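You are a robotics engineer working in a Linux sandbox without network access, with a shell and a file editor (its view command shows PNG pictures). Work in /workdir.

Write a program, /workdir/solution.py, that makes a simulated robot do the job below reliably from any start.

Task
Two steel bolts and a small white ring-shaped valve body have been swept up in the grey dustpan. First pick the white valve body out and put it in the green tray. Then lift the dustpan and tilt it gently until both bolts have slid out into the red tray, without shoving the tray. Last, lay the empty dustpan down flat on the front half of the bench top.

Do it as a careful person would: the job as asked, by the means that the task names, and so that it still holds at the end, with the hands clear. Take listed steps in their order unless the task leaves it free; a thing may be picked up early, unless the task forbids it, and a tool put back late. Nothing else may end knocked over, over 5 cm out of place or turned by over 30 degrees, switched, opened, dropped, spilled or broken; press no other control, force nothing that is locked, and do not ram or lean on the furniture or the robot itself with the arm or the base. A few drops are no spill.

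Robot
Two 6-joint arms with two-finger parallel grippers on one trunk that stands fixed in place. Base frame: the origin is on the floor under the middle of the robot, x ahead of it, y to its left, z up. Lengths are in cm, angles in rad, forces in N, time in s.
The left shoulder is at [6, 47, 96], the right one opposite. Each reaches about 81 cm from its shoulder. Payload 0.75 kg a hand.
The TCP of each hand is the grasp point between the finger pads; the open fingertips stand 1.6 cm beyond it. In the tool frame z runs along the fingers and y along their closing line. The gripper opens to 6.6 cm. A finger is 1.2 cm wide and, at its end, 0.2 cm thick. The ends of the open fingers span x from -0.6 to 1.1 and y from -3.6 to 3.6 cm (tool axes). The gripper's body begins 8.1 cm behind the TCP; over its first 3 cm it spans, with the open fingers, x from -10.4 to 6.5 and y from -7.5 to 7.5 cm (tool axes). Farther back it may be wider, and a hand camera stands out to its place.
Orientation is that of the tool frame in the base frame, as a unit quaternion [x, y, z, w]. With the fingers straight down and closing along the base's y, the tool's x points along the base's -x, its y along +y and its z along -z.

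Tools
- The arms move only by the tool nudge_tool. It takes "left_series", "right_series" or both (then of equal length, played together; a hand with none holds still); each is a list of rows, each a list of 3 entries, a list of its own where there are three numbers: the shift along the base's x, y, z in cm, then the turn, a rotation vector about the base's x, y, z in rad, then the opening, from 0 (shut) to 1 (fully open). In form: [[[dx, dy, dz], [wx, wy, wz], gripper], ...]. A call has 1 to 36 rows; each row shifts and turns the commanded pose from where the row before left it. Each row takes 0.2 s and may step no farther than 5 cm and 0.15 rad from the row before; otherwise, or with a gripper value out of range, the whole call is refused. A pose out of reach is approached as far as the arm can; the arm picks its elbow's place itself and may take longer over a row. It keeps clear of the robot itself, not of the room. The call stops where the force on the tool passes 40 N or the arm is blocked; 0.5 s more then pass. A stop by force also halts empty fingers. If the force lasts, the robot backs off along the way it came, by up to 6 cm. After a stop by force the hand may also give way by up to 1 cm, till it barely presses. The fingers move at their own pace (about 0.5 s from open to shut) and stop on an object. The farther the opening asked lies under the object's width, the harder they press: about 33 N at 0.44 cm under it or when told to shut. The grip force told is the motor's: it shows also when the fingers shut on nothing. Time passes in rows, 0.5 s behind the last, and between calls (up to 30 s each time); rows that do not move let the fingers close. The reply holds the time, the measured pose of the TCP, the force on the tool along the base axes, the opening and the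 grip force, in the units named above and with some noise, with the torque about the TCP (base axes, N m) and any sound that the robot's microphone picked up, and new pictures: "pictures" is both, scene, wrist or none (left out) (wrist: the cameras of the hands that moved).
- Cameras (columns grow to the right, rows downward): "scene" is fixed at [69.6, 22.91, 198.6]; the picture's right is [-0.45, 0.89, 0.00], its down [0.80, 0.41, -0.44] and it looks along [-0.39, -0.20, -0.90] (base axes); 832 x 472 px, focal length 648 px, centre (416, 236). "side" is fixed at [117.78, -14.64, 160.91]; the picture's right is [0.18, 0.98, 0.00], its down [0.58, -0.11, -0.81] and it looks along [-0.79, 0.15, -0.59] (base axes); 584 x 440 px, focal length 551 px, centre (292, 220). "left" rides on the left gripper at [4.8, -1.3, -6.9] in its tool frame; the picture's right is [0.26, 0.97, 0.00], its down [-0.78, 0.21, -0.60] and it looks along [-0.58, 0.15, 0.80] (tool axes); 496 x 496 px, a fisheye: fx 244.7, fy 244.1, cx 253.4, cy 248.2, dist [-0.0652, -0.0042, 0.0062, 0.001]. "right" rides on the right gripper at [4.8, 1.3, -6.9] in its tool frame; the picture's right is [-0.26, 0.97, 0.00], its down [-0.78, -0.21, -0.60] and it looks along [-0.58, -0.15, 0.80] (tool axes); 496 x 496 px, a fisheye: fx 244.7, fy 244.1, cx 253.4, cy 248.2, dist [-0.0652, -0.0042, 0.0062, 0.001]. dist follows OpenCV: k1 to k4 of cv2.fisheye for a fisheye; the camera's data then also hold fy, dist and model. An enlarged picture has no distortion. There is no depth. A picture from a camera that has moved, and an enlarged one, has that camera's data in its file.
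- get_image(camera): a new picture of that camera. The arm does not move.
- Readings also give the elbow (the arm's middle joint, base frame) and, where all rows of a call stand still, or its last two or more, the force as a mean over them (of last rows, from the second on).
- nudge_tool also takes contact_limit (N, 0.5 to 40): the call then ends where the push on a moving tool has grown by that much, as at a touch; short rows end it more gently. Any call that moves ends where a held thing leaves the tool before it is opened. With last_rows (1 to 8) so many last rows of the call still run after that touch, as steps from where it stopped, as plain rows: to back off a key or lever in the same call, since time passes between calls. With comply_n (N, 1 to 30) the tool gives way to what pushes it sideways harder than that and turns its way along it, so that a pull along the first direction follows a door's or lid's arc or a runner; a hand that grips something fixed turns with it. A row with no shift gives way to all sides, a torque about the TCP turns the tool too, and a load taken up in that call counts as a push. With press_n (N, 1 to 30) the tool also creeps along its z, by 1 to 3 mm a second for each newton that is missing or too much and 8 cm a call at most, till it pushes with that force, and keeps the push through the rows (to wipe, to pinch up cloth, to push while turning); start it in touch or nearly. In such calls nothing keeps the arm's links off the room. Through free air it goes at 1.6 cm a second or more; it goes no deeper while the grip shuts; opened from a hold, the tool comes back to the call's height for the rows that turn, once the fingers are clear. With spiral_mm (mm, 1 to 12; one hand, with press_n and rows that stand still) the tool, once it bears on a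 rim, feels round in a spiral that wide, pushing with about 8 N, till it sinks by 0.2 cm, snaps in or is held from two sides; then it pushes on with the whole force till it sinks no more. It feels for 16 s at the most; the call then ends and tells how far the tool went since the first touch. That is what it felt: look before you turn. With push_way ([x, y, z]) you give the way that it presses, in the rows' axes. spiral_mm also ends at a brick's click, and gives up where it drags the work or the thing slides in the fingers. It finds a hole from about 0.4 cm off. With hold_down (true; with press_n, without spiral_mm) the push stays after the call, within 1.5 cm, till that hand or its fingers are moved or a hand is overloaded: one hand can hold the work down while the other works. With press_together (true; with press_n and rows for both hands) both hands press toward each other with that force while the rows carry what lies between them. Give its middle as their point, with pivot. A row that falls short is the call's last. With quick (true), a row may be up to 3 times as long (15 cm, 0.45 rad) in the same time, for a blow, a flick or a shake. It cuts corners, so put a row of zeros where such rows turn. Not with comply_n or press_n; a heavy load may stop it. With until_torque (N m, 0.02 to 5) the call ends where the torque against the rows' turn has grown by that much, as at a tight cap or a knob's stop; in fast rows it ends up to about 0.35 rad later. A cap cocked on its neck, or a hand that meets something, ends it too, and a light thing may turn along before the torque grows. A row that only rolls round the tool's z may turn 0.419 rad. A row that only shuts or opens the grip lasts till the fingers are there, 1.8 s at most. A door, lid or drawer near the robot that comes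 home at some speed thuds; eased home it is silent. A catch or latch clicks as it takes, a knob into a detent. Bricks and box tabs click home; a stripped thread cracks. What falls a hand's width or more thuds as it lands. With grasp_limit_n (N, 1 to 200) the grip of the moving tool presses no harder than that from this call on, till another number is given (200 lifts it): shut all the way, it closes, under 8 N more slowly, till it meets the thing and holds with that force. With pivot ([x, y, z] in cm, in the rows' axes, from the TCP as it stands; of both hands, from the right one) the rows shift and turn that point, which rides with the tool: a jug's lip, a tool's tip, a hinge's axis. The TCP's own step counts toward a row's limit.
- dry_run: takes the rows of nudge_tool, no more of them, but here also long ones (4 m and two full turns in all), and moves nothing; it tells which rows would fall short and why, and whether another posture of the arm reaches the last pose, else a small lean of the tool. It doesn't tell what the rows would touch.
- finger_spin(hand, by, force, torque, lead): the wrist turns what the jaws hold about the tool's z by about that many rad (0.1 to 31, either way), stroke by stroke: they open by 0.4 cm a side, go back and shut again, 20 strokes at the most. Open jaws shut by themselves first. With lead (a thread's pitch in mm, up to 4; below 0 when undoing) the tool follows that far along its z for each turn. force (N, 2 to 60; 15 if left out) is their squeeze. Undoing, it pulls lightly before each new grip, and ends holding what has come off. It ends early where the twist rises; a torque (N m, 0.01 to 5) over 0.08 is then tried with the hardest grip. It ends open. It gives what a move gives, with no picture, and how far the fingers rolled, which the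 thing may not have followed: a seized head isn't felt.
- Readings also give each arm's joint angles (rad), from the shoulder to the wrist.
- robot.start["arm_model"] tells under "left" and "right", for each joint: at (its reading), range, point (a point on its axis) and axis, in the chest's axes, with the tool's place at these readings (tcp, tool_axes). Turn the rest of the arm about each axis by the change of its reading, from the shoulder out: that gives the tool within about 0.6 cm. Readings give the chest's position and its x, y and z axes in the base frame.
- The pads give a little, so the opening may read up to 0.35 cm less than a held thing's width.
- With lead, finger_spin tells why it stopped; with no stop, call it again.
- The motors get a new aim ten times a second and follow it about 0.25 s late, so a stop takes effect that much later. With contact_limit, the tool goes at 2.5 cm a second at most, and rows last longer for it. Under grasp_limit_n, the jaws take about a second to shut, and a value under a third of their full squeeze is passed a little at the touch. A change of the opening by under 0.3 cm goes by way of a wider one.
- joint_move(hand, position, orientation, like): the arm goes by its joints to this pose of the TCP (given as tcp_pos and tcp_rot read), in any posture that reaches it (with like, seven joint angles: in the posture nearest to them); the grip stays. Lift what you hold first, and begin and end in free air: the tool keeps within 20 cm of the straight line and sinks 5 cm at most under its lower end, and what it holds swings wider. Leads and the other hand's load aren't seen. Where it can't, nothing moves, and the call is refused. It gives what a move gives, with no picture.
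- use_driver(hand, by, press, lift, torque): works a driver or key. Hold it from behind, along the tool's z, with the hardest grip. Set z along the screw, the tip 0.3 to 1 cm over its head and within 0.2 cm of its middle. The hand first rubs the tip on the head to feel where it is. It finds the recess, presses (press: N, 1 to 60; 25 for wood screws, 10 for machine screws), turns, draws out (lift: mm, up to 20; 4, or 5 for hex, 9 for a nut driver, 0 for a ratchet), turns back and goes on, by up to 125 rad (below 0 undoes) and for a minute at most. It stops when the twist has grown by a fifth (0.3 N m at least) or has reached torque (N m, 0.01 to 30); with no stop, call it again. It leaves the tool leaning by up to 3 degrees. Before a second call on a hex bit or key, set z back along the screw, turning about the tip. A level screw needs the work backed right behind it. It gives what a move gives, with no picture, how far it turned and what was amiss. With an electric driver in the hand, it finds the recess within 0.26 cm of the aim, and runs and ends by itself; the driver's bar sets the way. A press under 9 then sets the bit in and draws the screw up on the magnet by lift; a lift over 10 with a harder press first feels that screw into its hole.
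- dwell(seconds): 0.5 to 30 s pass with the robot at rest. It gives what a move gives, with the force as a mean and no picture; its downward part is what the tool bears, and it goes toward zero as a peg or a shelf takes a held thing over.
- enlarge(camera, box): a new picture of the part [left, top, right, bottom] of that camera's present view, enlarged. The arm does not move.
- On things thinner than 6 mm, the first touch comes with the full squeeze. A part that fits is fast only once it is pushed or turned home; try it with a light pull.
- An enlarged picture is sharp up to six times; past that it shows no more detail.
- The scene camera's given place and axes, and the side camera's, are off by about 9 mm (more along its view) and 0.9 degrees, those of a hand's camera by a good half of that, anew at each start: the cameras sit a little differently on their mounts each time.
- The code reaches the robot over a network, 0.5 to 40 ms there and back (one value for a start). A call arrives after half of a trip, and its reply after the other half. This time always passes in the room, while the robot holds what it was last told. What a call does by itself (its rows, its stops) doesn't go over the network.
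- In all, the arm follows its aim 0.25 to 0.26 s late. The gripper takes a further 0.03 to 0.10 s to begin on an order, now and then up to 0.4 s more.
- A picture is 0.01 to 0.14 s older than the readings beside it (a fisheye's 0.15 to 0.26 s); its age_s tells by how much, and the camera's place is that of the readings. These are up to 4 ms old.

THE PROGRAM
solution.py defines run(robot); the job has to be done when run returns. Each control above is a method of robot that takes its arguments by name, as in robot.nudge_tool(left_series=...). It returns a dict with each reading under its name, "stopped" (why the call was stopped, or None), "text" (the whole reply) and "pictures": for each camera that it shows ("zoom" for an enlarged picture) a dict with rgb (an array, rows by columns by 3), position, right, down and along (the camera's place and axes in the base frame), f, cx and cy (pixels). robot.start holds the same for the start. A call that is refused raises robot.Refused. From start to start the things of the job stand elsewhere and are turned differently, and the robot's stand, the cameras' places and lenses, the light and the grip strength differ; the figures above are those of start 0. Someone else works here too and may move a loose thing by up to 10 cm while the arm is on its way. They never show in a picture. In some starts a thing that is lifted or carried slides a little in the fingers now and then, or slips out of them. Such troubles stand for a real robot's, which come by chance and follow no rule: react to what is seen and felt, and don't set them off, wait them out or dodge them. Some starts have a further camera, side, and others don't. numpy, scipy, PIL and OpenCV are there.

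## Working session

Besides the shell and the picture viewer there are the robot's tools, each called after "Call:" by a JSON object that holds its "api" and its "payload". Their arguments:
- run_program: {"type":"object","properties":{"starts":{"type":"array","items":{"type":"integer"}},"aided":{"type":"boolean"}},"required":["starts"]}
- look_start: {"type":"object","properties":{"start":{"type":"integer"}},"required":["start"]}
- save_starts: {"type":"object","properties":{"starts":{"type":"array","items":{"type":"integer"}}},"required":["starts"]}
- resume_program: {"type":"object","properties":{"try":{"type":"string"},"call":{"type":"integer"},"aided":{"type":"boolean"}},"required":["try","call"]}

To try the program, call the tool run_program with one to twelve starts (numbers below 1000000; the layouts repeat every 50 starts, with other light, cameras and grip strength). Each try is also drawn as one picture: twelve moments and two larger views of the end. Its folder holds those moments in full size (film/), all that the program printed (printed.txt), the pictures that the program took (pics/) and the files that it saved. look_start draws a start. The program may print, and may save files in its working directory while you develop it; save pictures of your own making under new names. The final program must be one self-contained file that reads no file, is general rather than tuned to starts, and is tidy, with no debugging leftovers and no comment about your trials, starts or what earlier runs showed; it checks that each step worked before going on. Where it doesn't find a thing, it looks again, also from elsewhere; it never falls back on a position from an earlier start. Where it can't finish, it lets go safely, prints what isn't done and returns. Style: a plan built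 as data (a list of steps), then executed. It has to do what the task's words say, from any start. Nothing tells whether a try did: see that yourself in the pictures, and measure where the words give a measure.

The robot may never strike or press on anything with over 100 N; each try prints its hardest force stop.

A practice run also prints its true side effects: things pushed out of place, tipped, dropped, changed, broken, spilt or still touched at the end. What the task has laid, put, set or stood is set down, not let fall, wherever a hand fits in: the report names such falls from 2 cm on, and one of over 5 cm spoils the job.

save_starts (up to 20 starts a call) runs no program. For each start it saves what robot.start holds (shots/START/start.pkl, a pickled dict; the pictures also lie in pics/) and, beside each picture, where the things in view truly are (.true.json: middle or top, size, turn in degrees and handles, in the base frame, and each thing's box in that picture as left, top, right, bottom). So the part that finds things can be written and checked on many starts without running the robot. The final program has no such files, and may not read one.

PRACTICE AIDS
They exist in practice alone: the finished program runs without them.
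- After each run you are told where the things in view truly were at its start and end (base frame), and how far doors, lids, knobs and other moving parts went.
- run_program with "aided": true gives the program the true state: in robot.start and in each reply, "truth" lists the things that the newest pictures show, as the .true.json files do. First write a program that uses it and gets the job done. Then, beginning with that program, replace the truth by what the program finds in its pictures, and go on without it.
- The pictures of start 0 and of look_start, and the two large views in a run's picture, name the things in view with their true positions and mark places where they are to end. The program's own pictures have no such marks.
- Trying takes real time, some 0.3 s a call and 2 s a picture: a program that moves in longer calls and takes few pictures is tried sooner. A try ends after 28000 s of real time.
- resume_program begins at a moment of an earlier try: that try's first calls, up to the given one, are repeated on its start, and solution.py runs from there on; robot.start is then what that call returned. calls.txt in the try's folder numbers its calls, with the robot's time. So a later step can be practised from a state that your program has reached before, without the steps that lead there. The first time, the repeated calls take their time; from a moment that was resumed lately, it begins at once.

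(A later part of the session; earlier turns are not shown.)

```bash
cd /workdir; cat > summ.py <<'E'
import pickle,json,glob,sys,os
for i in sorted(int(d) for d in os.listdir('shots')):
    s=pickle.load(open(f'shots/{i}/start.pkl','rb'))
    th={}
    for f in sorted(glob.glob(f'shots/{i}/pics/*.true.json')):
        for t in json.load(open(f))['things']:
            th[t['name']]=t
    g=lambda n:(th[n].get('centre',th[n].get('top')),th[n]['yaw']) if n in th else None
    print(i,''.join(k[0:2] for k in s['pictures']),'bench',g('bench top')[0],'pan',g('dustpan'),'V',g('valve body'),'G',g('passed tray'),'R',g('scrap tray'),'cam',s['pictures']['scene']['position'],s['pictures']['scene']['f'],s['chest position'][2],[n for n in th if n not in('bench top','dustpan','valve body','passed tray','scrap tray','bolt')])
E
python3 summ.py; cat shots/15/pics/000_scene.true.json
python3 - <<'E'
import pickle,numpy as np,cv2
for k in range(4):
    ims=[]
    for i in range(k*10,k*10+10):
        s=pickle.load(open(f'/workdir/shots/{i}/start.pkl','rb'))
        im=s['pictures']['scene']['rgb'][:,:,::-1].copy()
        cv2.putText(im,str(i),(10,40),0,1.3,(0,0,255),3)
        ims.append(cv2.resize(im,(624,354),interpolation=cv2.INTER_AREA))
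    ims+= [ims[0]*0]*2
    cv2.imwrite(f'/workdir/pics/m_scene{k}.png',np.vstack([np.hstack(ims[j:j+3]) for j in range(0,12,3)]))
E
```

```text
0 scrilesi bench [55.0, 15.0, 88.0] pan ([43.9, -1.0, 91.2], 0.0) V ([47.7, 7.0, 89.5], -90.0) G ([42.6, 24.7, 90.0], -133.0) R ([49.0, -29.0, 90.2], -21.0) cam [ 69.6   22.91 198.6 ] 648.4 96.01 []
1 scrilesi bench [50.0, 15.0, 88.0] pan ([38.9, -1.0, 91.2], 0.0) V ([42.7, 7.0, 89.5], -90.0) G ([40.0, 34.6, 90.0], -131.0) R ([52.4, -33.9, 90.2], 94.0) cam [ 62.84  -2.65 204.55] 608.6 95.98 []
2 scrilesi bench [55.0, 20.0, 88.0] pan ([43.9, 4.0, 91.2], 0.0) V ([47.7, 12.0, 89.5], -90.0) G ([53.6, 43.3, 90.0], -95.0) R ([50.7, -20.3, 90.2], -95.0) cam [ 27.59   7.83 206.59] 648.4 96.0 []
3 scrilesi bench [55.0, 15.0, 88.0] pan ([43.9, -1.0, 91.2], 0.0) V ([47.7, 7.0, 89.5], -90.0) G ([44.3, 25.9, 90.0], -15.0) R ([40.4, -39.1, 90.2], -163.0) cam [ 42.49 -11.87 206.94] 633.4 96.01 []
4 scrilesi bench [60.0, 10.0, 88.0] pan ([48.9, -6.0, 91.2], 0.0) V ([52.7, 2.0, 89.5], -90.0) G ([50.3, 22.4, 90.0], 78.0) R ([55.8, -31.5, 90.2], 54.0) cam [ 57.49  11.02 206.31] 647.4 95.99 []
5 scrilesi bench [55.0, 15.0, 88.0] pan ([43.9, -1.0, 91.2], 0.0) V ([47.7, 7.0, 89.5], -90.0) G ([42.5, 39.4, 90.0], -90.0) R ([44.6, -37.9, 90.2], 157.0) cam [ 63.73  25.03 202.11] 522.9 96.0 []
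6 scrilesi bench [55.0, 10.0, 88.0] pan ([43.9, -6.0, 91.2], 0.0) V ([47.7, 2.0, 89.5], -90.0) G ([42.2, 30.6, 90.0], 133.0) R ([49.8, -41.8, 90.2], 166.0) cam [ 23.93  -2.09 209.81] 648.4 95.99 []
7 scrilesi bench [60.0, 15.0, 88.0] pan ([48.9, -1.0, 91.2], 0.0) V ([52.7, 7.0, 89.5], -90.0) G ([51.0, 35.0, 90.0], 12.0) R ([54.6, -40.2, 90.2], -94.0) cam [ 74.81  11.94 203.43] 624.9 96.01 []
8 scrilesi bench [50.0, 10.0, 88.0] pan ([38.9, -6.0, 91.2], 0.0) V ([42.7, 2.0, 89.5], -90.0) G ([42.4, 33.7, 90.0], 85.0) R ([42.7, -33.9, 90.2], 66.0) cam [ 81.34   3.73 233.62] 648.4 96.01 []
9 scrilesi bench [55.0, 20.0, 88.0] pan ([43.9, 4.0, 91.2], 0.0) V ([47.7, 12.0, 89.5], -90.0) G ([46.7, 26.9, 90.0], -178.0) R ([43.5, -33.5, 90.2], 33.0) cam [ 47.53   8.92 205.43] 496.9 96.0 []
10 scrilesi bench [50.0, 10.0, 88.0] pan ([38.9, -6.0, 91.2], 0.0) V ([42.7, 2.0, 89.5], -90.0) G ([39.4, 32.8, 90.0], 128.0) R ([46.9, -31.6, 90.2], 171.0) cam [ 54.28 -14.43 202.94] 482.2 96.02 []
11 scrilesi bench [60.0, 20.0, 88.0] pan ([48.9, 4.0, 91.2], 0.0) V ([52.7, 12.0, 89.5], -90.0) G ([47.4, 35.3, 90.0], 147.0) R ([51.3, -32.7, 90.2], 68.0) cam [ 73.27  22.92 199.49] 571.4 96.01 []
12 scrilesi bench [55.0, 15.0, 88.0] pan ([43.9, -1.0, 91.2], 0.0) V ([47.7, 7.0, 89.5], -90.0) G ([45.2, 33.5, 90.0], 124.0) R ([53.2, -26.3, 90.2], -175.0) cam [ 72.95  25.45 196.39] 630.8 95.99 []
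13 scrilesi bench [60.0, 15.0, 88.0] pan ([48.9, -1.0, 91.2], 0.0) V ([52.7, 7.0, 89.5], -90.0) G ([45.3, 34.7, 90.0], 101.0) R ([51.2, -45.5, 90.2], -69.0) cam [ 74.27  -5.14 207.2 ] 648.4 95.98 []
14 scrilesi bench [50.0, 20.0, 88.0] pan ([38.9, 4.0, 91.2], 0.0) V ([42.7, 12.0, 89.5], -90.0) G ([44.8, 27.4, 90.0], -78.0) R ([39.2, -31.8, 90.2], 48.0) cam [ 71.96   5.8  198.1 ] 648.4 96.01 []
15 scrilesi bench [45.0, 5.0, 88.0] pan ([33.9, -11.0, 91.2], 0.0) V ([60.5, -31.0, 89.5], -73.0) G ([38.9, 20.3, 90.0], -110.0) R ([47.3, -40.2, 90.2], 0.0) cam [ 57.89  -4.07 207.13] 648.4 95.99 ['right press button', 'sealing screw', 'press ram', 'left press button', 'connector housing']
16 scrilesi bench [55.0, 25.0, 88.0] pan ([43.9, 9.0, 91.2], 0.0) V ([47.7, 17.0, 89.5], -90.0) G ([49.7, 34.9, 90.0], -84.0) R ([45.5, -36.1, 90.2], -101.0) cam [ 66.63   4.19 202.52] 648.4 96.01 []
17 scrilesi bench [60.0, 10.0, 88.0] pan ([48.9, -6.0, 91.2], 0.0) V ([52.7, 2.0, 89.5], -90.0) G ([52.8, 35.1, 90.0], 146.0) R ([47.4, -42.7, 90.2], 116.0) cam [ 79.58  -6.73 203.13] 648.4 95.99 []
18 scrilesi bench [55.0, 10.0, 88.0] pan ([43.9, -6.0, 91.2], 0.0) V ([47.7, 2.0, 89.5], -90.0) G ([46.1, 21.0, 90.0], 9.0) R ([42.4, -41.9, 90.2], 111.0) cam [ 19.01 -28.86 203.11] 526.9 96.01 []
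19 scrilesi bench [60.0, 10.0, 88.0] pan ([48.9, -6.0, 91.2], 0.0) V ([52.7, 2.0, 89.5], -90.0) G ([51.1, 20.4, 90.0], 102.0) R ([50.2, -43.5, 90.2], -115.0) cam [ 65.63  13.21 206.96] 629.8 96.0 []
20 scrilesi bench [60.0, 15.0, 88.0] pan ([48.9, -1.0, 91.2], 0.0) V ([52.7, 7.0, 89.5], -90.0) G ([51.1, 37.2, 90.0], -106.0) R ([59.2, -34.6, 90.2], -83.0) cam [ 66.05   9.71 205.64] 648.4 95.99 []
21 scrilesi bench [60.0, 20.0, 88.0] pan ([48.9, 4.0, 91.2], 0.0) V ([52.7, 12.0, 89.5], -90.0) G ([48.5, 41.2, 90.0], 145.0) R ([61.5, -24.3, 90.2], 174.0) cam [ 72.25  23.86 201.58] 622.7 95.98 []
22 scrilesi bench [55.0, 10.0, 88.0] pan ([43.9, -6.0, 91.2], 0.0) V ([47.7, 2.0, 89.5], -90.0) G ([41.0, 18.6, 90.0], -161.0) R ([46.5, -52.3, 90.2], 30.0) cam [ 75.1   11.03 207.38] 631.3 96.0 []
23 scrilesi bench [45.0, 5.0, 88.0] pan ([33.9, -11.0, 91.2], 0.0) V ([37.7, -3.0, 89.5], -90.0) G ([36.5, 21.9, 90.0], 133.0) R ([34.7, -53.9, 90.2], 119.0) cam [ 55.01 -14.19 212.26] 648.4 95.99 ['right press button', 'sealing screw', 'press ram', 'left press button']
24 scrilesi bench [50.0, 10.0, 88.0] pan ([38.9, -6.0, 91.2], 0.0) V ([42.7, 2.0, 89.5], -90.0) G ([43.7, 26.3, 90.0], -110.0) R ([43.9, -38.3, 90.2], 140.0) cam [ 62.71  29.08 200.96] 648.4 96.01 []
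25 scrilesi bench [60.0, 10.0, 88.0] pan ([48.9, -6.0, 91.2], 0.0) V ([52.7, 2.0, 89.5], -90.0) G ([52.1, 23.4, 90.0], -112.0) R ([55.1, -37.8, 90.2], 25.0) cam [ 62.88   4.15 207.77] 648.4 96.0 []
26 scrilesi bench [55.0, 10.0, 88.0] pan ([43.9, -6.0, 91.2], 0.0) V ([47.7, 2.0, 89.5], -90.0) G ([43.4, 22.1, 90.0], -14.0) R ([53.2, -33.7, 90.2], 68.0) cam [ 70.2   -6.02 203.89] 590.6 95.99 []
27 scrilesi bench [55.0, 10.0, 88.0] pan ([43.9, -6.0, 91.2], 0.0) V ([47.7, 2.0, 89.5], -90.0) G ([40.6, 19.6, 90.0], 2.0) R ([48.4, -36.5, 90.2], 138.0) cam [ 69.27  22.54 202.03] 648.4 96.0 []
28 scrilesi bench [55.0, 10.0, 88.0] pan ([43.9, -6.0, 91.2], 0.0) V ([47.7, 2.0, 89.5], -90.0) G ([44.2, 20.6, 90.0], 80.0) R ([51.5, -31.6, 90.2], -134.0) cam [ 48.48 -11.74 206.47] 564.5 96.01 []
29 scrilesi bench [55.0, 10.0, 88.0] pan ([43.9, -6.0, 91.2], 0.0) V ([47.7, 2.0, 89.5], -90.0) G ([45.3, 28.5, 90.0], -78.0) R ([44.2, -38.5, 90.2], -69.0) cam [ 52.03 -18.08 205.42] 515.6 95.99 []
30 scrilesi bench [55.0, 5.0, 88.0] pan ([43.9, -11.0, 91.2], 0.0) V ([47.7, -3.0, 89.5], -90.0) G ([58.8, 27.3, 90.0], -8.0) R ([49.2, -40.6, 90.2], 46.0) cam [ 34.8  -23.26 206.56] 457.6 96.01 []
31 scrilesi bench [55.0, 15.0, 88.0] pan ([43.9, -1.0, 91.2], 0.0) V ([47.7, 7.0, 89.5], -90.0) G ([47.3, 30.4, 90.0], 84.0) R ([51.8, -33.2, 90.2], 170.0) cam [ 66.68  10.75 203.1 ] 648.4 96.01 []
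32 scrilesi bench [55.0, 15.0, 88.0] pan ([43.9, -1.0, 91.2], 0.0) V ([47.7, 7.0, 89.5], -90.0) G ([40.0, 35.9, 90.0], -165.0) R ([50.5, -33.8, 90.2], -156.0) cam [ 30.65  -5.39 208.62] 527.9 96.01 []
33 scrilesi bench [50.0, 20.0, 88.0] pan ([38.9, 4.0, 91.2], 0.0) V ([42.7, 12.0, 89.5], -90.0) G ([38.8, 44.5, 90.0], 174.0) R ([42.6, -30.1, 90.2], -26.0) cam [ 57.36  24.35 203.12] 518.1 96.01 ['kitchen scale tare button']
34 scrilesi bench [60.0, 10.0, 88.0] pan ([48.9, -6.0, 91.2], 0.0) V ([52.7, 2.0, 89.5], -90.0) G ([45.9, 24.4, 90.0], -66.0) R ([57.6, -40.2, 90.2], -92.0) cam [ 59.49  -1.78 208.89] 648.4 96.0 []
35 scrilesi bench [50.0, 10.0, 88.0] pan ([38.9, -6.0, 91.2], 0.0) V ([42.7, 2.0, 89.5], -90.0) G ([39.1, 27.7, 90.0], 79.0) R ([43.8, -39.2, 90.2], 80.0) cam [ 40.2    8.21 208.26] 520.7 95.99 []
36 scrilesi bench [60.0, 15.0, 88.0] pan ([48.9, -1.0, 91.2], 0.0) V ([52.7, 7.0, 89.5], -90.0) G ([48.8, 35.0, 90.0], -103.0) R ([52.5, -38.5, 90.2], 19.0) cam [ 61.35   9.96 206.99] 645.5 96.0 []
37 scrilesi bench [55.0, 10.0, 88.0] pan ([43.9, -6.0, 91.2], 0.0) V ([47.7, 2.0, 89.5], -90.0) G ([41.7, 18.9, 90.0], -111.0) R ([47.9, -42.9, 90.2], -86.0) cam [ 58.75   4.77 207.55] 636.2 96.0 []
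38 scrilesi bench [55.0, 15.0, 88.0] pan ([43.9, -1.0, 91.2], 0.0) V ([47.7, 7.0, 89.5], -90.0) G ([47.5, 40.0, 90.0], -49.0) R ([45.0, -36.8, 90.2], -41.0) cam [ 74.95  16.11 202.24] 576.2 96.0 []
39 scrilesi bench [55.0, 15.0, 88.0] pan ([43.9, -1.0, 91.2], 0.0) V ([47.7, 7.0, 89.5], -90.0) G ([41.1, 27.9, 90.0], 128.0) R ([52.4, -26.1, 90.2], -126.0) cam [ 39.28 -12.98 201.94] 527.9 96.01 ['kitchen scale tare button']
{"time_s": 0.0, "things": [{"name": "valve body", "centre": [37.7, -3.0, 89.5], "size": [2.6, 2.6, 2.3], "yaw": -90.0, "tilt": 0, "foot_top_z": [88.4, 90.7], "box": [439, 299, 454, 315]}, {"name": "passed tray", "centre": [38.9, 20.3, 90.0], "size": [17.3, 12.6, 4.0], "yaw": -110.0, "tilt": 0, "foot_top_z": [88.0, 92.0], "box": [513, 289, 632, 401]}, {"name": "dustpan", "centre": [33.9, -11.0, 91.2], "size": [34.3, 24.5, 6.4], "yaw": 0.0, "tilt": 0, "foot_top_z": [88.0, 94.4], "handles": [[22.1, -11.0, 92.9]], "box": [323, 187, 480, 384]}, {"name": "scrap tray", "centre": [47.3, -40.2, 90.2], "size": [13.3, 18.6, 4.5], "yaw": 0.0, "tilt": 0, "foot_top_z": [88.0, 92.5], "box": [174, 259, 295, 355]}, {"name": "bolt", "centre": [37.7, -8.0, 89.2], "size": [5.8, 2.0, 1.7], "yaw": -90.0, "tilt": 0, "foot_top_z": [88.4, 90.1], "box": [405, 296, 436, 310]}, {"name": "bolt", "centre": [37.7, -14.0, 89.2], "size": [5.8, 2.0, 1.7], "yaw": -90.0, "tilt": 0, "foot_top_z": [88.4, 90.1], "box": [374, 288, 405, 301]}, {"name": "bench top", "top": [45.0, 5.0, 88.0], "size": [160.0, 34.0], "yaw": -90.0}, {"name": "right press button", "centre": [66.2, 48.4, 94.5], "handles": [[66.2, 48.4, 94.8]], "moves": "slides", "axis": [0.0, 0.0, -1.0], "now": -0.0, "shut_open": [0.0, 0.4]}, {"name": "valve body", "centre": [60.5, -31.0, 89.5], "size": [2.6, 2.6, 2.5], "yaw": -73.0,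 "tilt": 0, "foot_top_z": [88.3, 90.8], "box": [255, 384, 272, 399]}, {"name": "sealing screw", "centre": [71.7, 33.0, 113.8], "handles": [[69.2, 33.0, 117.0]], "moves": "turns", "axis": [0.0, 0.0, -1.0], "pivot": [72.0, 33.0, 114.3], "now": 0.0, "shut_open": [0.0, 1980.0]}, {"name": "press ram", "centre": [72.0, 55.0, 104.5], "moves": "slides", "axis": [0.0, 0.0, -1.0], "now": -0.0, "shut_open": [0.0, 6.0]}, {"name": "left press button", "centre": [66.2, 61.6, 94.5], "handles": [[66.2, 61.6, 94.8]], "moves": "slides", "axis": [0.0, 0.0, -1.0], "now": -0.0, "shut_open": [0.0, 0.4]}, {"name": "connector housing", "centre": [59.8, -14.8, 89.1], "size": [2.6, 1.3, 1.7], "yaw": -87.0, "tilt": 0, "foot_top_z": [88.3, 90.0], "box": [345, 406, 361, 416]}]}
```

View /workdir/pics/m_scene0.png

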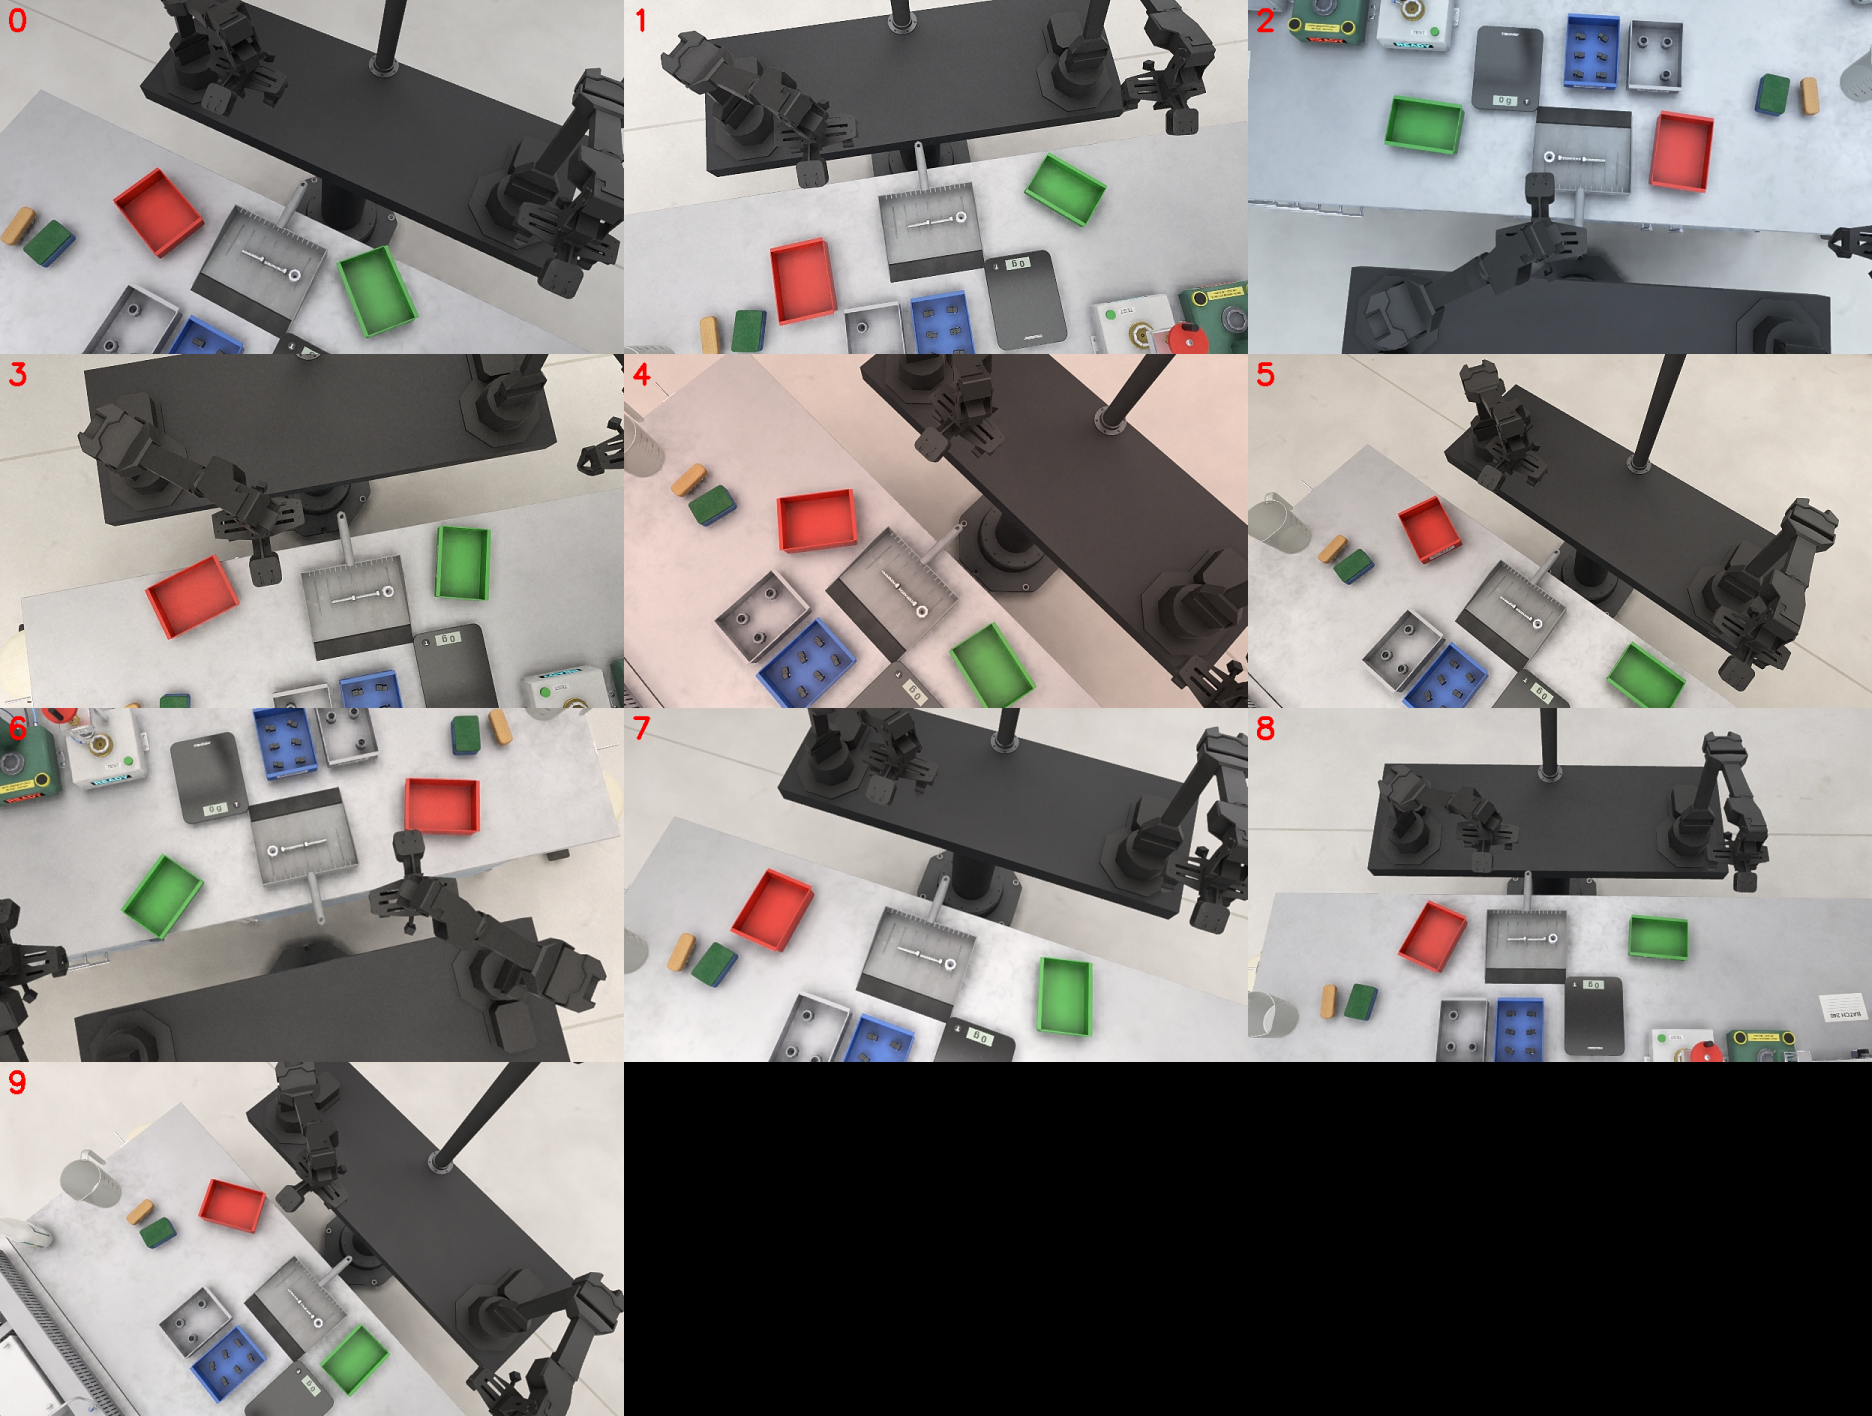

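View /workdir/pics/m_scene1.png

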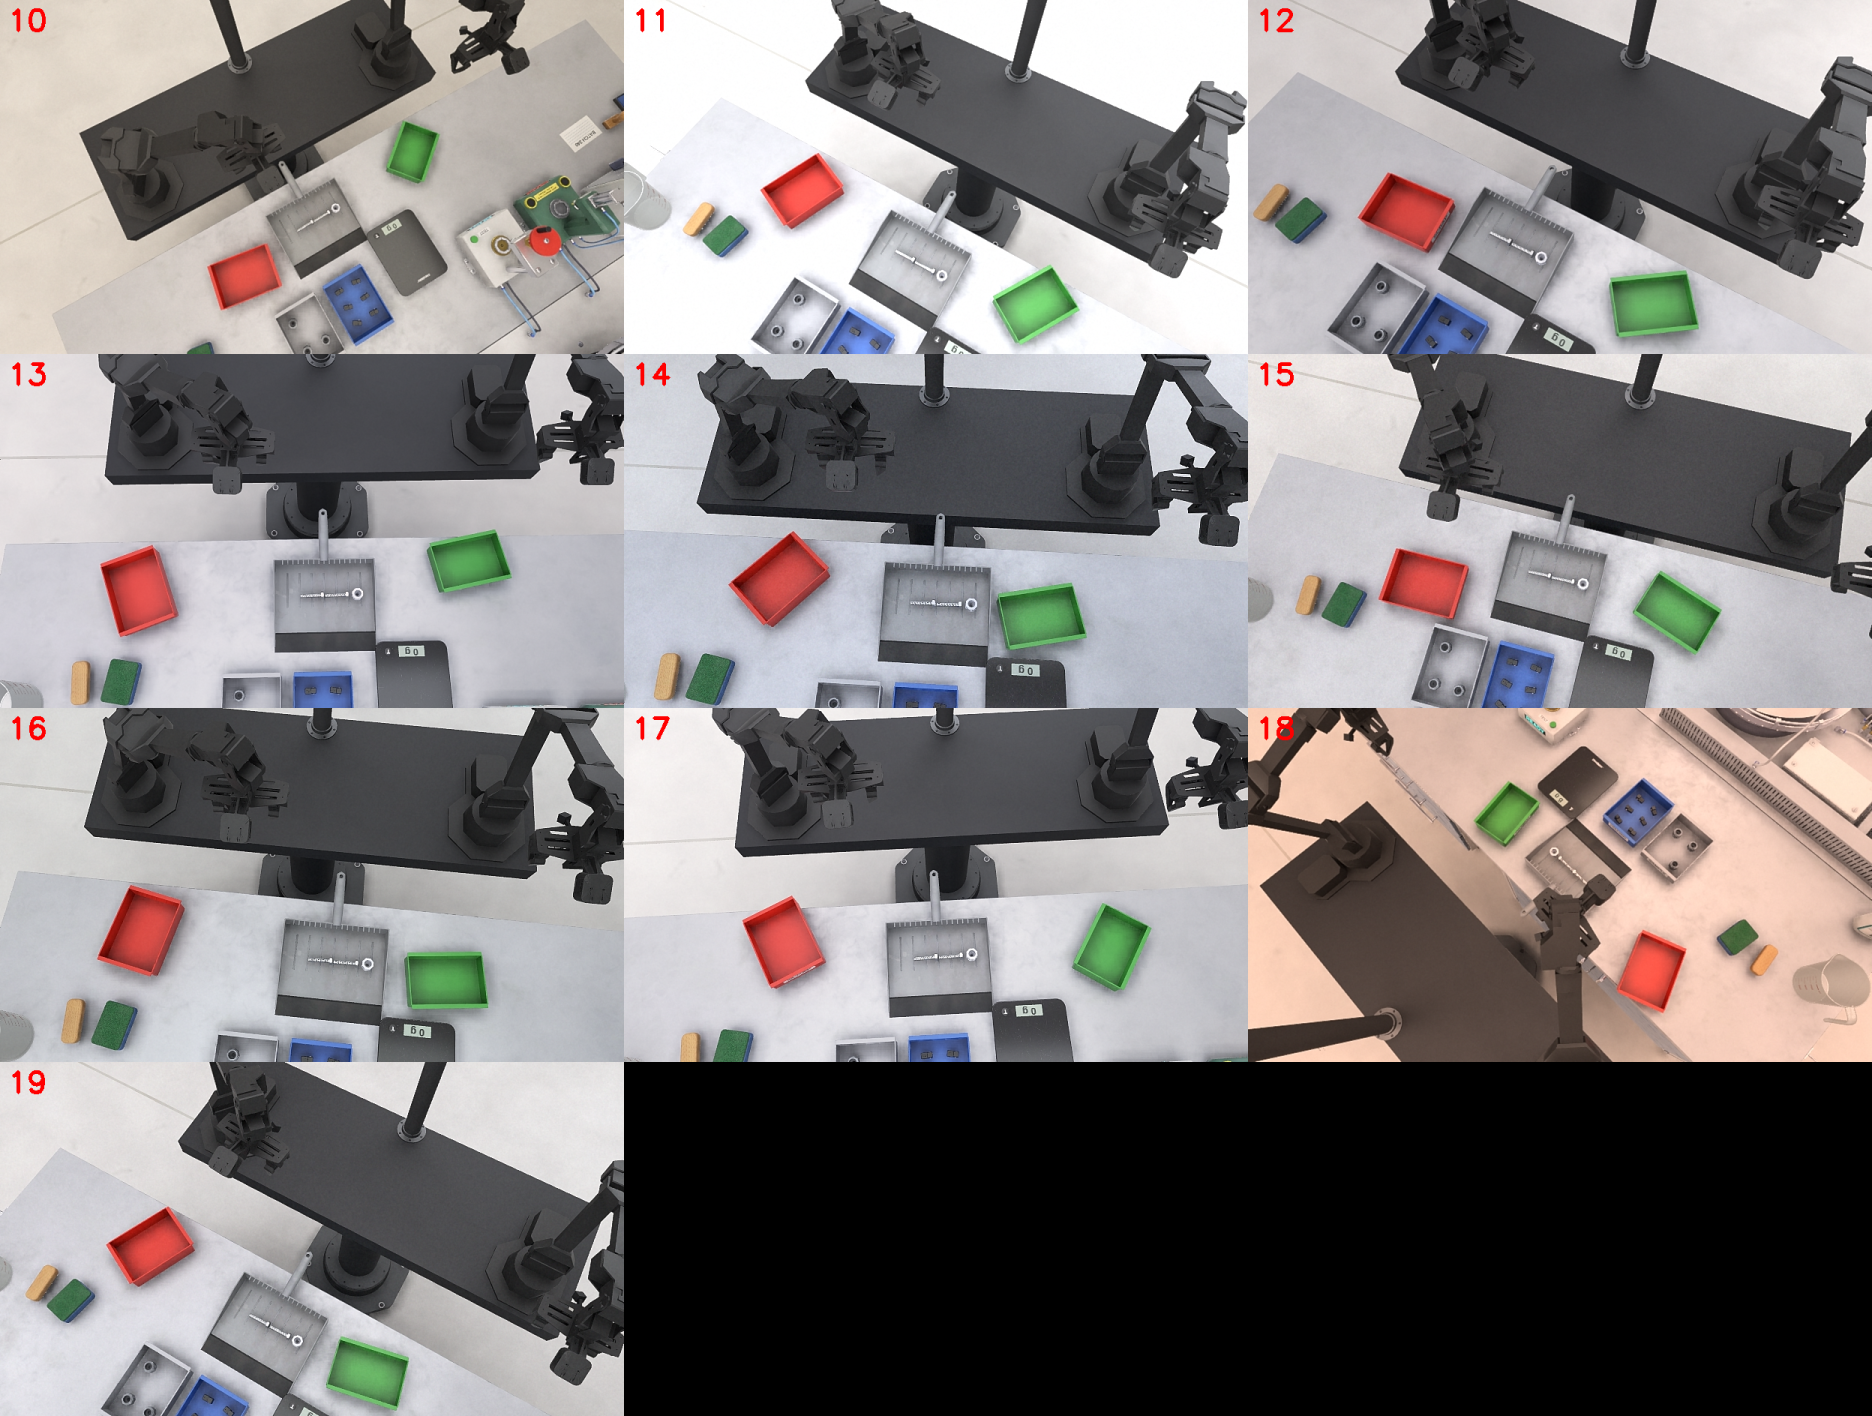

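```bash
cd /workdir; cat > solution.py <<'E'
import numpy as np, pickle
def run(robot):
    out=[]
    print(robot.start.keys())
    print(robot.start.get('truth'))
    out.append(robot.enlarge(camera='scene',box=[245,230,465,460]))
    out.append(robot.enlarge(camera='side',box=[205,215,385,395]))
    out.append(robot.enlarge(camera='right',box=[250,110,390,250]))
    for o in out: print(o['text']); print({k:(v if k!='rgb' else v.shape) for k,v in o['pictures']['zoom'].items()})
    for k in range(3):
        r=robot.nudge_tool(right_series=[[[0,0,0],[0,0,0],1]]*2)
        print(r['text'])
    for k in range(3):
        r=robot.nudge_tool(right_series=[[[1,0,0],[0,0,0],1]]*3)
        print(r['t'],r['right_tcp_pos'],r['right_tcp_rot'],r['right_contact_force'])
    for k in range(4):
        r=robot.nudge_tool(right_series=[[[-.2,0,0],[0,0,0],1]]*1)
        print(r['t'],r['right_tcp_pos'],r['right_tcp_rot'],r['right_contact_force'])
    print(r.keys())
    print(robot.dry_run(right_series=[[[50,0,0],[0,0,0],1]]))
E
```

```text
(no output)
```

Call:
{"api": "run_program", "payload": {"starts": [0], "aided": true}}

```text
start 0: the program ran to its end; ended at 9 s after 14 calls; force stops 0; side effects: none; picture: runs/003_start0/film.png
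truly, at the start (base frame, cm): valve body middle [47.7, 7.0, 89.5], turned -90.0 degrees; passed tray middle [42.6, 24.7, 90.0], turned -133.0 degrees; dustpan middle [43.9, -1.0, 91.2], turned 0.0 degrees; scrap tray middle [49.0, -29.0, 90.2], turned -21.0 degrees; bolt middle [47.7, 2.0, 89.2], turned -90.0 degrees; bolt middle [47.7, -4.0, 89.2], turned -90.0 degrees; bench top top [55.0, 15.0, 88.0], turned -90.0 degrees
truly, at the end (base frame, cm): valve body middle [47.7, 7.0, 89.5], turned -90.0 degrees; passed tray middle [42.6, 24.7, 90.0], turned -133.0 degrees; dustpan middle [43.9, -1.0, 91.2], turned 0.0 degrees; scrap tray middle [49.0, -29.0, 90.2], turned -21.0 degrees; bolt middle [47.7, 2.0, 89.2], turned -90.0 degrees; bolt middle [47.7, -4.0, 89.2], turned -90.0 degrees; bench top top [55.0, 15.0, 88.0], turned -90.0 degrees
2.107, 1.038]
right_elbow: [13.19, -34.78, 123.11]
right joints allow a turn about the tool's z of: [1.92, -4.014]
chest position: [0.0, -0.01, 96.01]
chest axes: [[1.0, 0.0, 0.0], [0.0, 1.0, 0.0], [0.0, 0.0, 1.0]]
4.1 [28.93, -12.73, 118.33] [-0.001, 1.0, -0.003, -0.002] [-14.3, -19.7, -21.1]
5.3 [30.91, -12.7, 118.11] [-0.001, 1.0, -0.003, -0.002] [-6.2, -8.0, -5.7]
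6.2 [31.88, -12.75, 117.87] [-0.001, 1.0, -0.002, -0.001] [-15.1, -18.9, -19.7]
6.9 [31.93, -12.72, 117.59] [-0.001, 1.0, -0.003, -0.002] [9.4, 12.0, 15.0]
7.6 [31.87, -12.63, 117.45] [-0.001, 1.0, -0.003, -0.002] [11.8, 14.4, 15.9]
8.6 [31.76, -12.52, 117.25] [-0.001, 1.0, -0.005, -0.004] [8.0, 10.9, 10.5]
9.4 [31.59, -12.39, 117.06] [-0.001, 1.0, -0.008, -0.006] [14.5, 16.7, 16.6]
dict_keys(['stopped', 'text', 't', 'left_tcp_pos', 'left_tcp_rot', 'left_contact_force', 'left_wrist_torque', 'left_grip_width', 'left_finger_force', 'left_joint angles', 'left_elbow', 'right_tcp_pos', 'right_tcp_rot', 'right_contact_force', 'right_wrist_torque', 'right_grip_width', 'right_finger_force', 'right_joint angles', 'right_elbow', "right joints allow a turn about the tool's z of", 'chest position', 'chest axes', 'truth', 'pictures'])
{'stopped': None, 'text': 'right hand would fall short: row 1 (row 1: joint 5 at its end (1 is at the shoulder); short by 49.0 cm and 0.0 rad; no clear posture reaches the last pose from here)', 'right hand would fall short': 'row 1 (row 1: joint 5 at its end (1 is at the shoulder); short by 49.0 cm and 0.0 rad; no clear posture reaches the last pose from here)', 'truth': [{'name': 'valve body', 'centre': [47.7, 7.0, 89.5], 'size': [2.6, 2.6, 2.3], 'yaw': -90.0, 'tilt': 0, 'foot_top_z': [88.4, 90.7]}, {'name': 'passed tray', 'centre': [42.6, 24.7, 90.0], 'size': [17.3, 12.6, 4.0], 'yaw': -133.0, 'tilt': 0, 'foot_top_z': [88.0, 92.0]}, {'name': 'dustpan', 'centre': [43.9, -1.0, 91.2], 'size': [34.3, 24.5, 6.4], 'yaw': 0.0, 'tilt': 0, 'foot_top_z': [88.0, 94.4], 'handles': [[32.1, -1.0, 92.9]]}, {'name': 'scrap tray', 'centre': [49.0, -29.0, 90.2], 'size': [13.3, 18.6, 4.5], 'yaw': -21.0, 'tilt': 0, 'foot_top_z': [88.0, 92.5]}, {'name': 'bolt', 'centre':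 [47.7, 2.0, 89.2], 'size': [5.8, 2.0, 1.7], 'yaw': -90.0, 'tilt': 0, 'foot_top_z': [88.4, 90.1]}, {'name': 'bolt', 'centre': [47.7, -4.0, 89.2], 'size': [5.8, 2.0, 1.7], 'yaw': -90.0, 'tilt': 0, 'foot_top_z': [88.4, 90.1]}, {'name': 'bench top', 'top': [55.0, 15.0, 88.0], 'size': [160.0, 34.0], 'yaw': -90.0}], 'pictures': {}}
```

```bash
cd /workdir; ls -R runs/003_start0 | head -40; cat runs/003_start0/calls.txt; grep -v "^left\|^chest" runs/003_start0/printed.txt | cut -c1-400 | head -40
```

```text
runs/003_start0:
calls.txt
film
film.png
pics
printed.txt
solution.py

runs/003_start0/film:
00_0s.png
01_0s.png
02_0s.png
03_5s.png
04_5s.png
05_5s.png
06_5s.png
07_5s.png
08_5s.png
09_9s.png
10_9s.png
11_9s.png

runs/003_start0/pics:
000_left.json
000_left.png
000_right.json
000_right.png
000_scene.json
000_scene.png
000_side.json
000_side.png
001_zoom.json
001_zoom.png
002_zoom.json
002_zoom.png
003_zoom.json
003_zoom.png
1 0.0 s enlarge
2 0.1 s enlarge
3 0.1 s enlarge
4 1.1 s nudge_tool
5 2.0 s nudge_tool
6 2.9 s nudge_tool
7 4.1 s nudge_tool
8 5.3 s nudge_tool
9 6.2 s nudge_tool
10 6.9 s nudge_tool
11 7.6 s nudge_tool
12 8.6 s nudge_tool
13 9.4 s nudge_tool
14 9.4 s dry_run
dict_keys(['stopped', 'text', 't', 'left_tcp_pos', 'left_tcp_rot', 'left_contact_force', 'left_wrist_torque', 'left_grip_width', 'left_finger_force', 'left_joint angles', 'left_elbow', 'right_tcp_pos', 'right_tcp_rot', 'right_contact_force', 'right_wrist_torque', 'right_grip_width', 'right_finger_force', 'right_joint angles', 'right_elbow', 'chest position', 'chest axes', 'truth', 'pictures', 'arm
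[{'name': 'valve body', 'centre': [47.7, 7.0, 89.5], 'size': [2.6, 2.6, 2.3], 'yaw': -90.0, 'tilt': 0, 'foot_top_z': [88.4, 90.7]}, {'name': 'passed tray', 'centre': [42.6, 24.7, 90.0], 'size': [17.3, 12.6, 4.0], 'yaw': -133.0, 'tilt': 0, 'foot_top_z': [88.0, 92.0]}, {'name': 'dustpan', 'centre': [43.9, -1.0, 91.2], 'size': [34.3, 24.5, 6.4], 'yaw': 0.0, 'tilt': 0, 'foot_top_z': [88.0, 94.4], 'han
2.05 times; it has an f, cx and cy of its own
{'position': array([ 69.6 ,  22.91, 198.6 ]), 'right': array([-0.4542,  0.8909,  0.    ]), 'down': array([ 0.8016,  0.4087, -0.4363]), 'along': array([-0.3887, -0.1982, -0.8998]), 'f': 1330.6, 'cx': 541.2, 'cy': 12.3, 'age_s': 0.025, 'rgb': (472, 832, 3)}
2.44 times; it has an f, cx and cy of its own
{'position': array([117.78, -14.64, 160.91]), 'right': array([0.1826, 0.9832, 0.    ]), 'down': array([ 0.581 , -0.1079, -0.8067]), 'along': array([-0.7931,  0.1473, -0.591 ]), 'f': 1346.0, 'cx': 284.7, 'cy': 12.2, 'age_s': 0.042, 'rgb': (440, 584, 3)}
2.56 times; it has an f, cx and cy of its own
{'position': array([ 21.51, -11.22, 125.09]), 'right': array([ 0.2549,  0.9669, -0.0114]), 'down': array([ 0.78  , -0.1987,  0.5933]), 'along': array([ 0.5714, -0.1601, -0.8048]), 'f': 627.0, 'cx': 11.1, 'cy': 490.5, 'age_s': 0.217, 'rgb': (496, 496, 3)}
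t: 1.1
right_tcp_pos: [26.23, -12.55, 118.13]
right_tcp_rot: [0.0, 1.0, -0.005, -0.003]
right_contact_force: [-2.7, -6.3, -6.8]
right_mean force: [-3.0, -5.56, -5.91]
right_wrist_torque: [0.13, -0.03, 0.06]
right_grip_width: 6.6
right_finger_force: 0.1
right_joint angles: [1.04, 0.286, 0.0, 0.761, 0.002, 2.107, 1.038]
right_elbow: [13.19, -34.78, 123.11]
right joints allow a turn about the tool's z of: [1.92, -4.014]
t: 2.0
right_tcp_pos: [26.22, -12.55, 118.13]
right_tcp_rot: [-0.001, 1.0, -0.005, -0.003]
right_contact_force: [-3.1, -5.9, -5.4]
right_mean force: [-2.64, -6.02, -6.19]
right_wrist_torque: [0.12, -0.01, 0.07]
right_grip_width: 6.6
right_finger_force: 0.0
right_joint angles: [1.04, 0.286, 0.0, 0.759, 0.002, 2.107, 1.038]
right_elbow: [13.19, -34.78, 123.11]
right joints allow a turn about the tool's z of: [1.92, -4.014]
t: 2.9
right_tcp_pos: [26.22, -12.55, 118.14]
right_tcp_rot: [-0.001, 1.0, -0.005, -0.003]
right_contact_force: [-2.7, -5.4, -4.8]
right_mean force: [-2.91, -5.26, -5.59]
right_wrist_torque: [0.15, 0.04, 0.06]
right_grip_width: 6.6
right_finger_force: 0.0
right_joint angles: [1.04, 0.286, 0.0, 0.759, 0.002, 2.107, 1.038]
right_elbow: [13.19, -34.78, 123.11]
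```

```bash
cd /workdir; cat > mont.py <<'E'
import sys,cv2,numpy as np
def mont(files,out,cols=3,h=472):
    ims=[]
    for f in files:
        im=cv2.imread(f) if isinstance(f,str) else f
        s=h/im.shape[0]; im=cv2.resize(im,None,fx=s,fy=s,interpolation=cv2.INTER_AREA if s<1 else cv2.INTER_CUBIC)[:h]
        if isinstance(f,str): cv2.putText(im,'/'.join(f.split('/')[-3::2])[:-4],(5,16),0,.5,(0,0,255),1)
        ims.append(im)
    rows=[np.hstack(ims[i:i+cols]) for i in range(0,len(ims),cols)]
    W=max(r.shape[1] for r in rows)
    cv2.imwrite(out,np.vstack([np.pad(r,((0,0),(0,W-r.shape[1]),(0,0))) for r in rows]))
if __name__=='__main__':
    mont(sys.argv[4:],sys.argv[1],int(sys.argv[2]),int(sys.argv[3]))
E
python3 mont.py pics/a.png 3 472 runs/003_start0/pics/00[123]_zoom.png
```

```text
(no output)
```

View /workdir/pics/a.png

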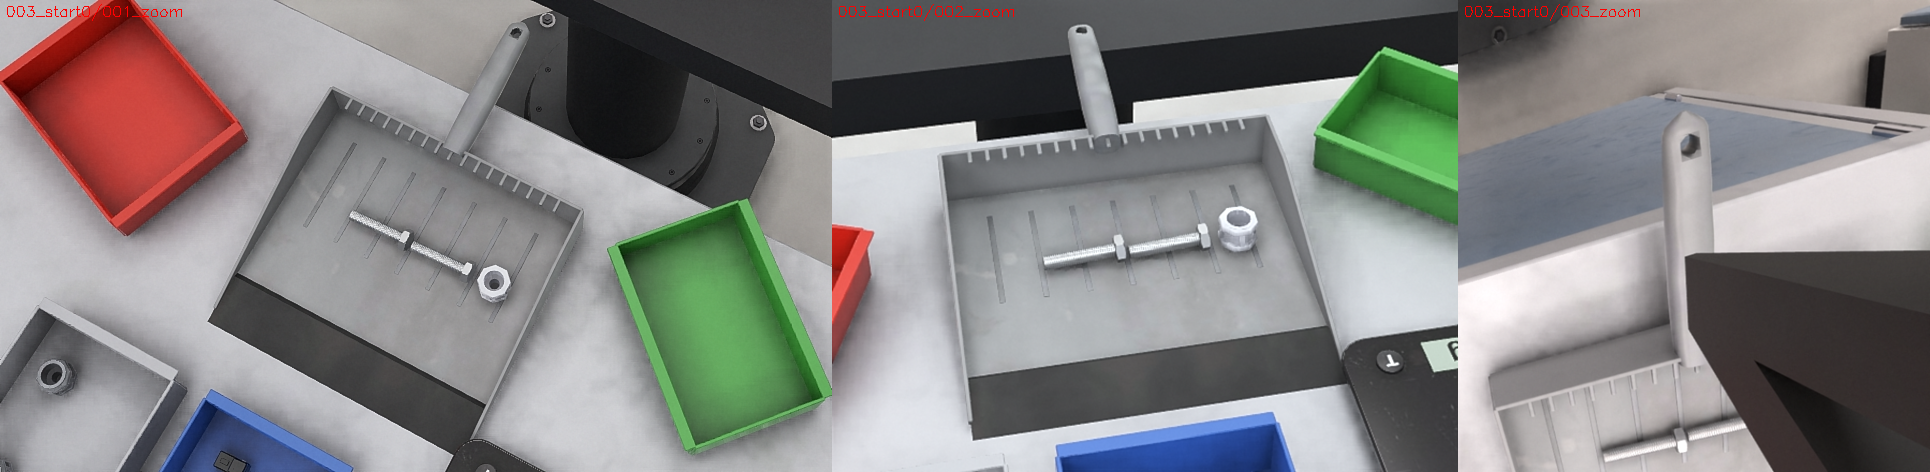

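```bash
cd /workdir; cat > base.py <<'E'
import numpy as np, pickle
from scipy.spatial.transform import Rotation as Rot
np.set_printoptions(precision=2,suppress=True,linewidth=200)
def rv(v): return Rot.from_rotvec(v).as_matrix()
def Rx(a): return rv([a,0,0])
def Ry(a): return rv([0,a,0])
def Rz(a): return rv([0,0,a])
def lg(R): return Rot.from_matrix(R).as_rotvec()
D=np.pi/180
SH={'left':np.array([6,47,96.]),'right':np.array([6,-47,96.])}
def ik(hand,p,R):
    w=p-20*R[:,2]-SH[hand]; L1,L2=30.59,30.0
    d=np.linalg.norm(w); r=np.hypot(w[0],w[1])
    q1=np.arctan2(w[1],w[0]); e=np.arctan2(r,w[2])
    a=e-np.arccos(np.clip((L1**2+d*d-L2**2)/(2*L1*d),-1,1)); b=e+np.arccos(np.clip((L2**2+d*d-L1**2)/(2*L2*d),-1,1))
    q4,q5,q6=Rot.from_matrix((Rz(q1)@Ry(b)).T@R).as_euler('ZYZ')
    return np.array([q1,a-.196,b-a+.196,q4,q5,q6]),d
def tool(az,tilt): return Rz(az)@Ry(np.pi-tilt)
class Arm:
    def __init__(s,robot,hand,log):
        s.robot=robot; s.hand=hand; s.log=log; s.read(robot.start); s.cp,s.cR=s.p.copy(),s.R.copy(); s.g=1 if s.w>6 else 0
    def read(s,r):
        h=s.hand; s.r=r; s.p=np.array(r[h+'_tcp_pos']); s.R=Rot.from_quat(r[h+'_tcp_rot']).as_matrix(); s.f=np.array(r[h+'_contact_force']); s.w=r[h+'_grip_width']
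    def rows(s,rows,tag='',**kw):
        for i in range(0,len(rows),36):
            k=dict(kw)
            if i+36<len(rows): k.pop('pictures',None)
            r=s.robot.nudge_tool(**{s.hand+'_series':rows[i:i+36]},**k); s.read(r); s.log.append((tag,r))
            print('%6.1f'%r['t'],tag,'p',s.p,'err',s.p-s.cp,lg(s.R@s.cR.T)/D,'F',s.f,'T',r[s.hand+'_wrist_torque'],'w',s.w,r[s.hand+'_finger_force'],r['stopped'] or '',[ (k,v) for k,v in r.items() if 'sound' in k or 'heard' in k])
            if r['stopped']: break
        return r
    def go(s,p,R=None,g=None,step=3,astep=.1,hold=0,tag='',**kw):
        R=s.cR if R is None else R; p=np.array(p,float)
        if g is not None: s.g=g
        dp=p-s.cp; dw=lg(R@s.cR.T); n=int(max(1,np.ceil(np.linalg.norm(dp)/step),np.ceil(np.linalg.norm(dw)/astep)))
        rows=[[list(dp/n),list(dw/n),s.g]]*n+[[[0,0,0],[0,0,0],s.g]]*hold
        s.cp,s.cR=p,R
        return s.rows(rows,tag,**kw)
    def path(s,poses,hold=0,tag='',**kw):
        rows=[]
        for p,R in poses:
            rows.append([list(p-s.cp),list(lg(R@s.cR.T)),s.g]); s.cp,s.cR=p,R
        return s.rows(rows+[[[0,0,0],[0,0,0],s.g]]*hold,tag,**kw)
def tr(r,name): return [t for t in r['truth'] if t['name']==name]
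def show(r,names=('dustpan','bolt')):
    print('       ',' | '.join('%s %s y%d t%d %s'%(t['name'],t['centre'],t['yaw'],t['tilt'],t['foot_top_z']) for t in r['truth'] if t['name'] in names))
E
cat > exp.py <<'E'
def run(robot):
    log=[]
    A=Arm(robot,'right',log)
    pan=tr(robot.start,'dustpan')[0]; h=np.array(pan['handles'][0])
    R=tool(0,25*D); g=h+[1.5,0,-.2]
    print(ik('right',g,R))
    A.go([30,-25,106],R,tag='mid')
    for k in range(4): A.go(A.cp,tag='still')
    for k in range(4): A.go(A.cp+[0,0,.3],tag='up')
    for k in range(4): A.go(A.cp+[0,0,-.3],tag='dn')
    for k in range(4): A.go(A.cp+[0,.3,0],tag='y')
    A.go(g-8*R[:,2],R,tag='pre',hold=2,pictures='both')
    A.go(g-4*R[:,2],R,tag='pre2',step=1,hold=2,pictures='wrist')
    A.go(g,R,tag='at',step=1,hold=2,pictures='both')
    r=A.go(g,R,g=0,tag='shut',hold=3,pictures='both'); show(r)
    r=A.go(g+[0,0,3],R,tag='lift',step=.5,hold=2,pictures='both'); show(r)
    r=A.go(g+[0,0,9],R,tag='lift',step=.7,hold=2,pictures='both'); show(r)
    r=A.go(g+[0,0,9],R,tag='lift',step=.7,hold=15,pictures='both'); show(r)
    print(r['text'])
    pickle.dump(log,open('log.pkl','wb'))
E
cat base.py exp.py > solution.py
```

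```text
(no output)
```

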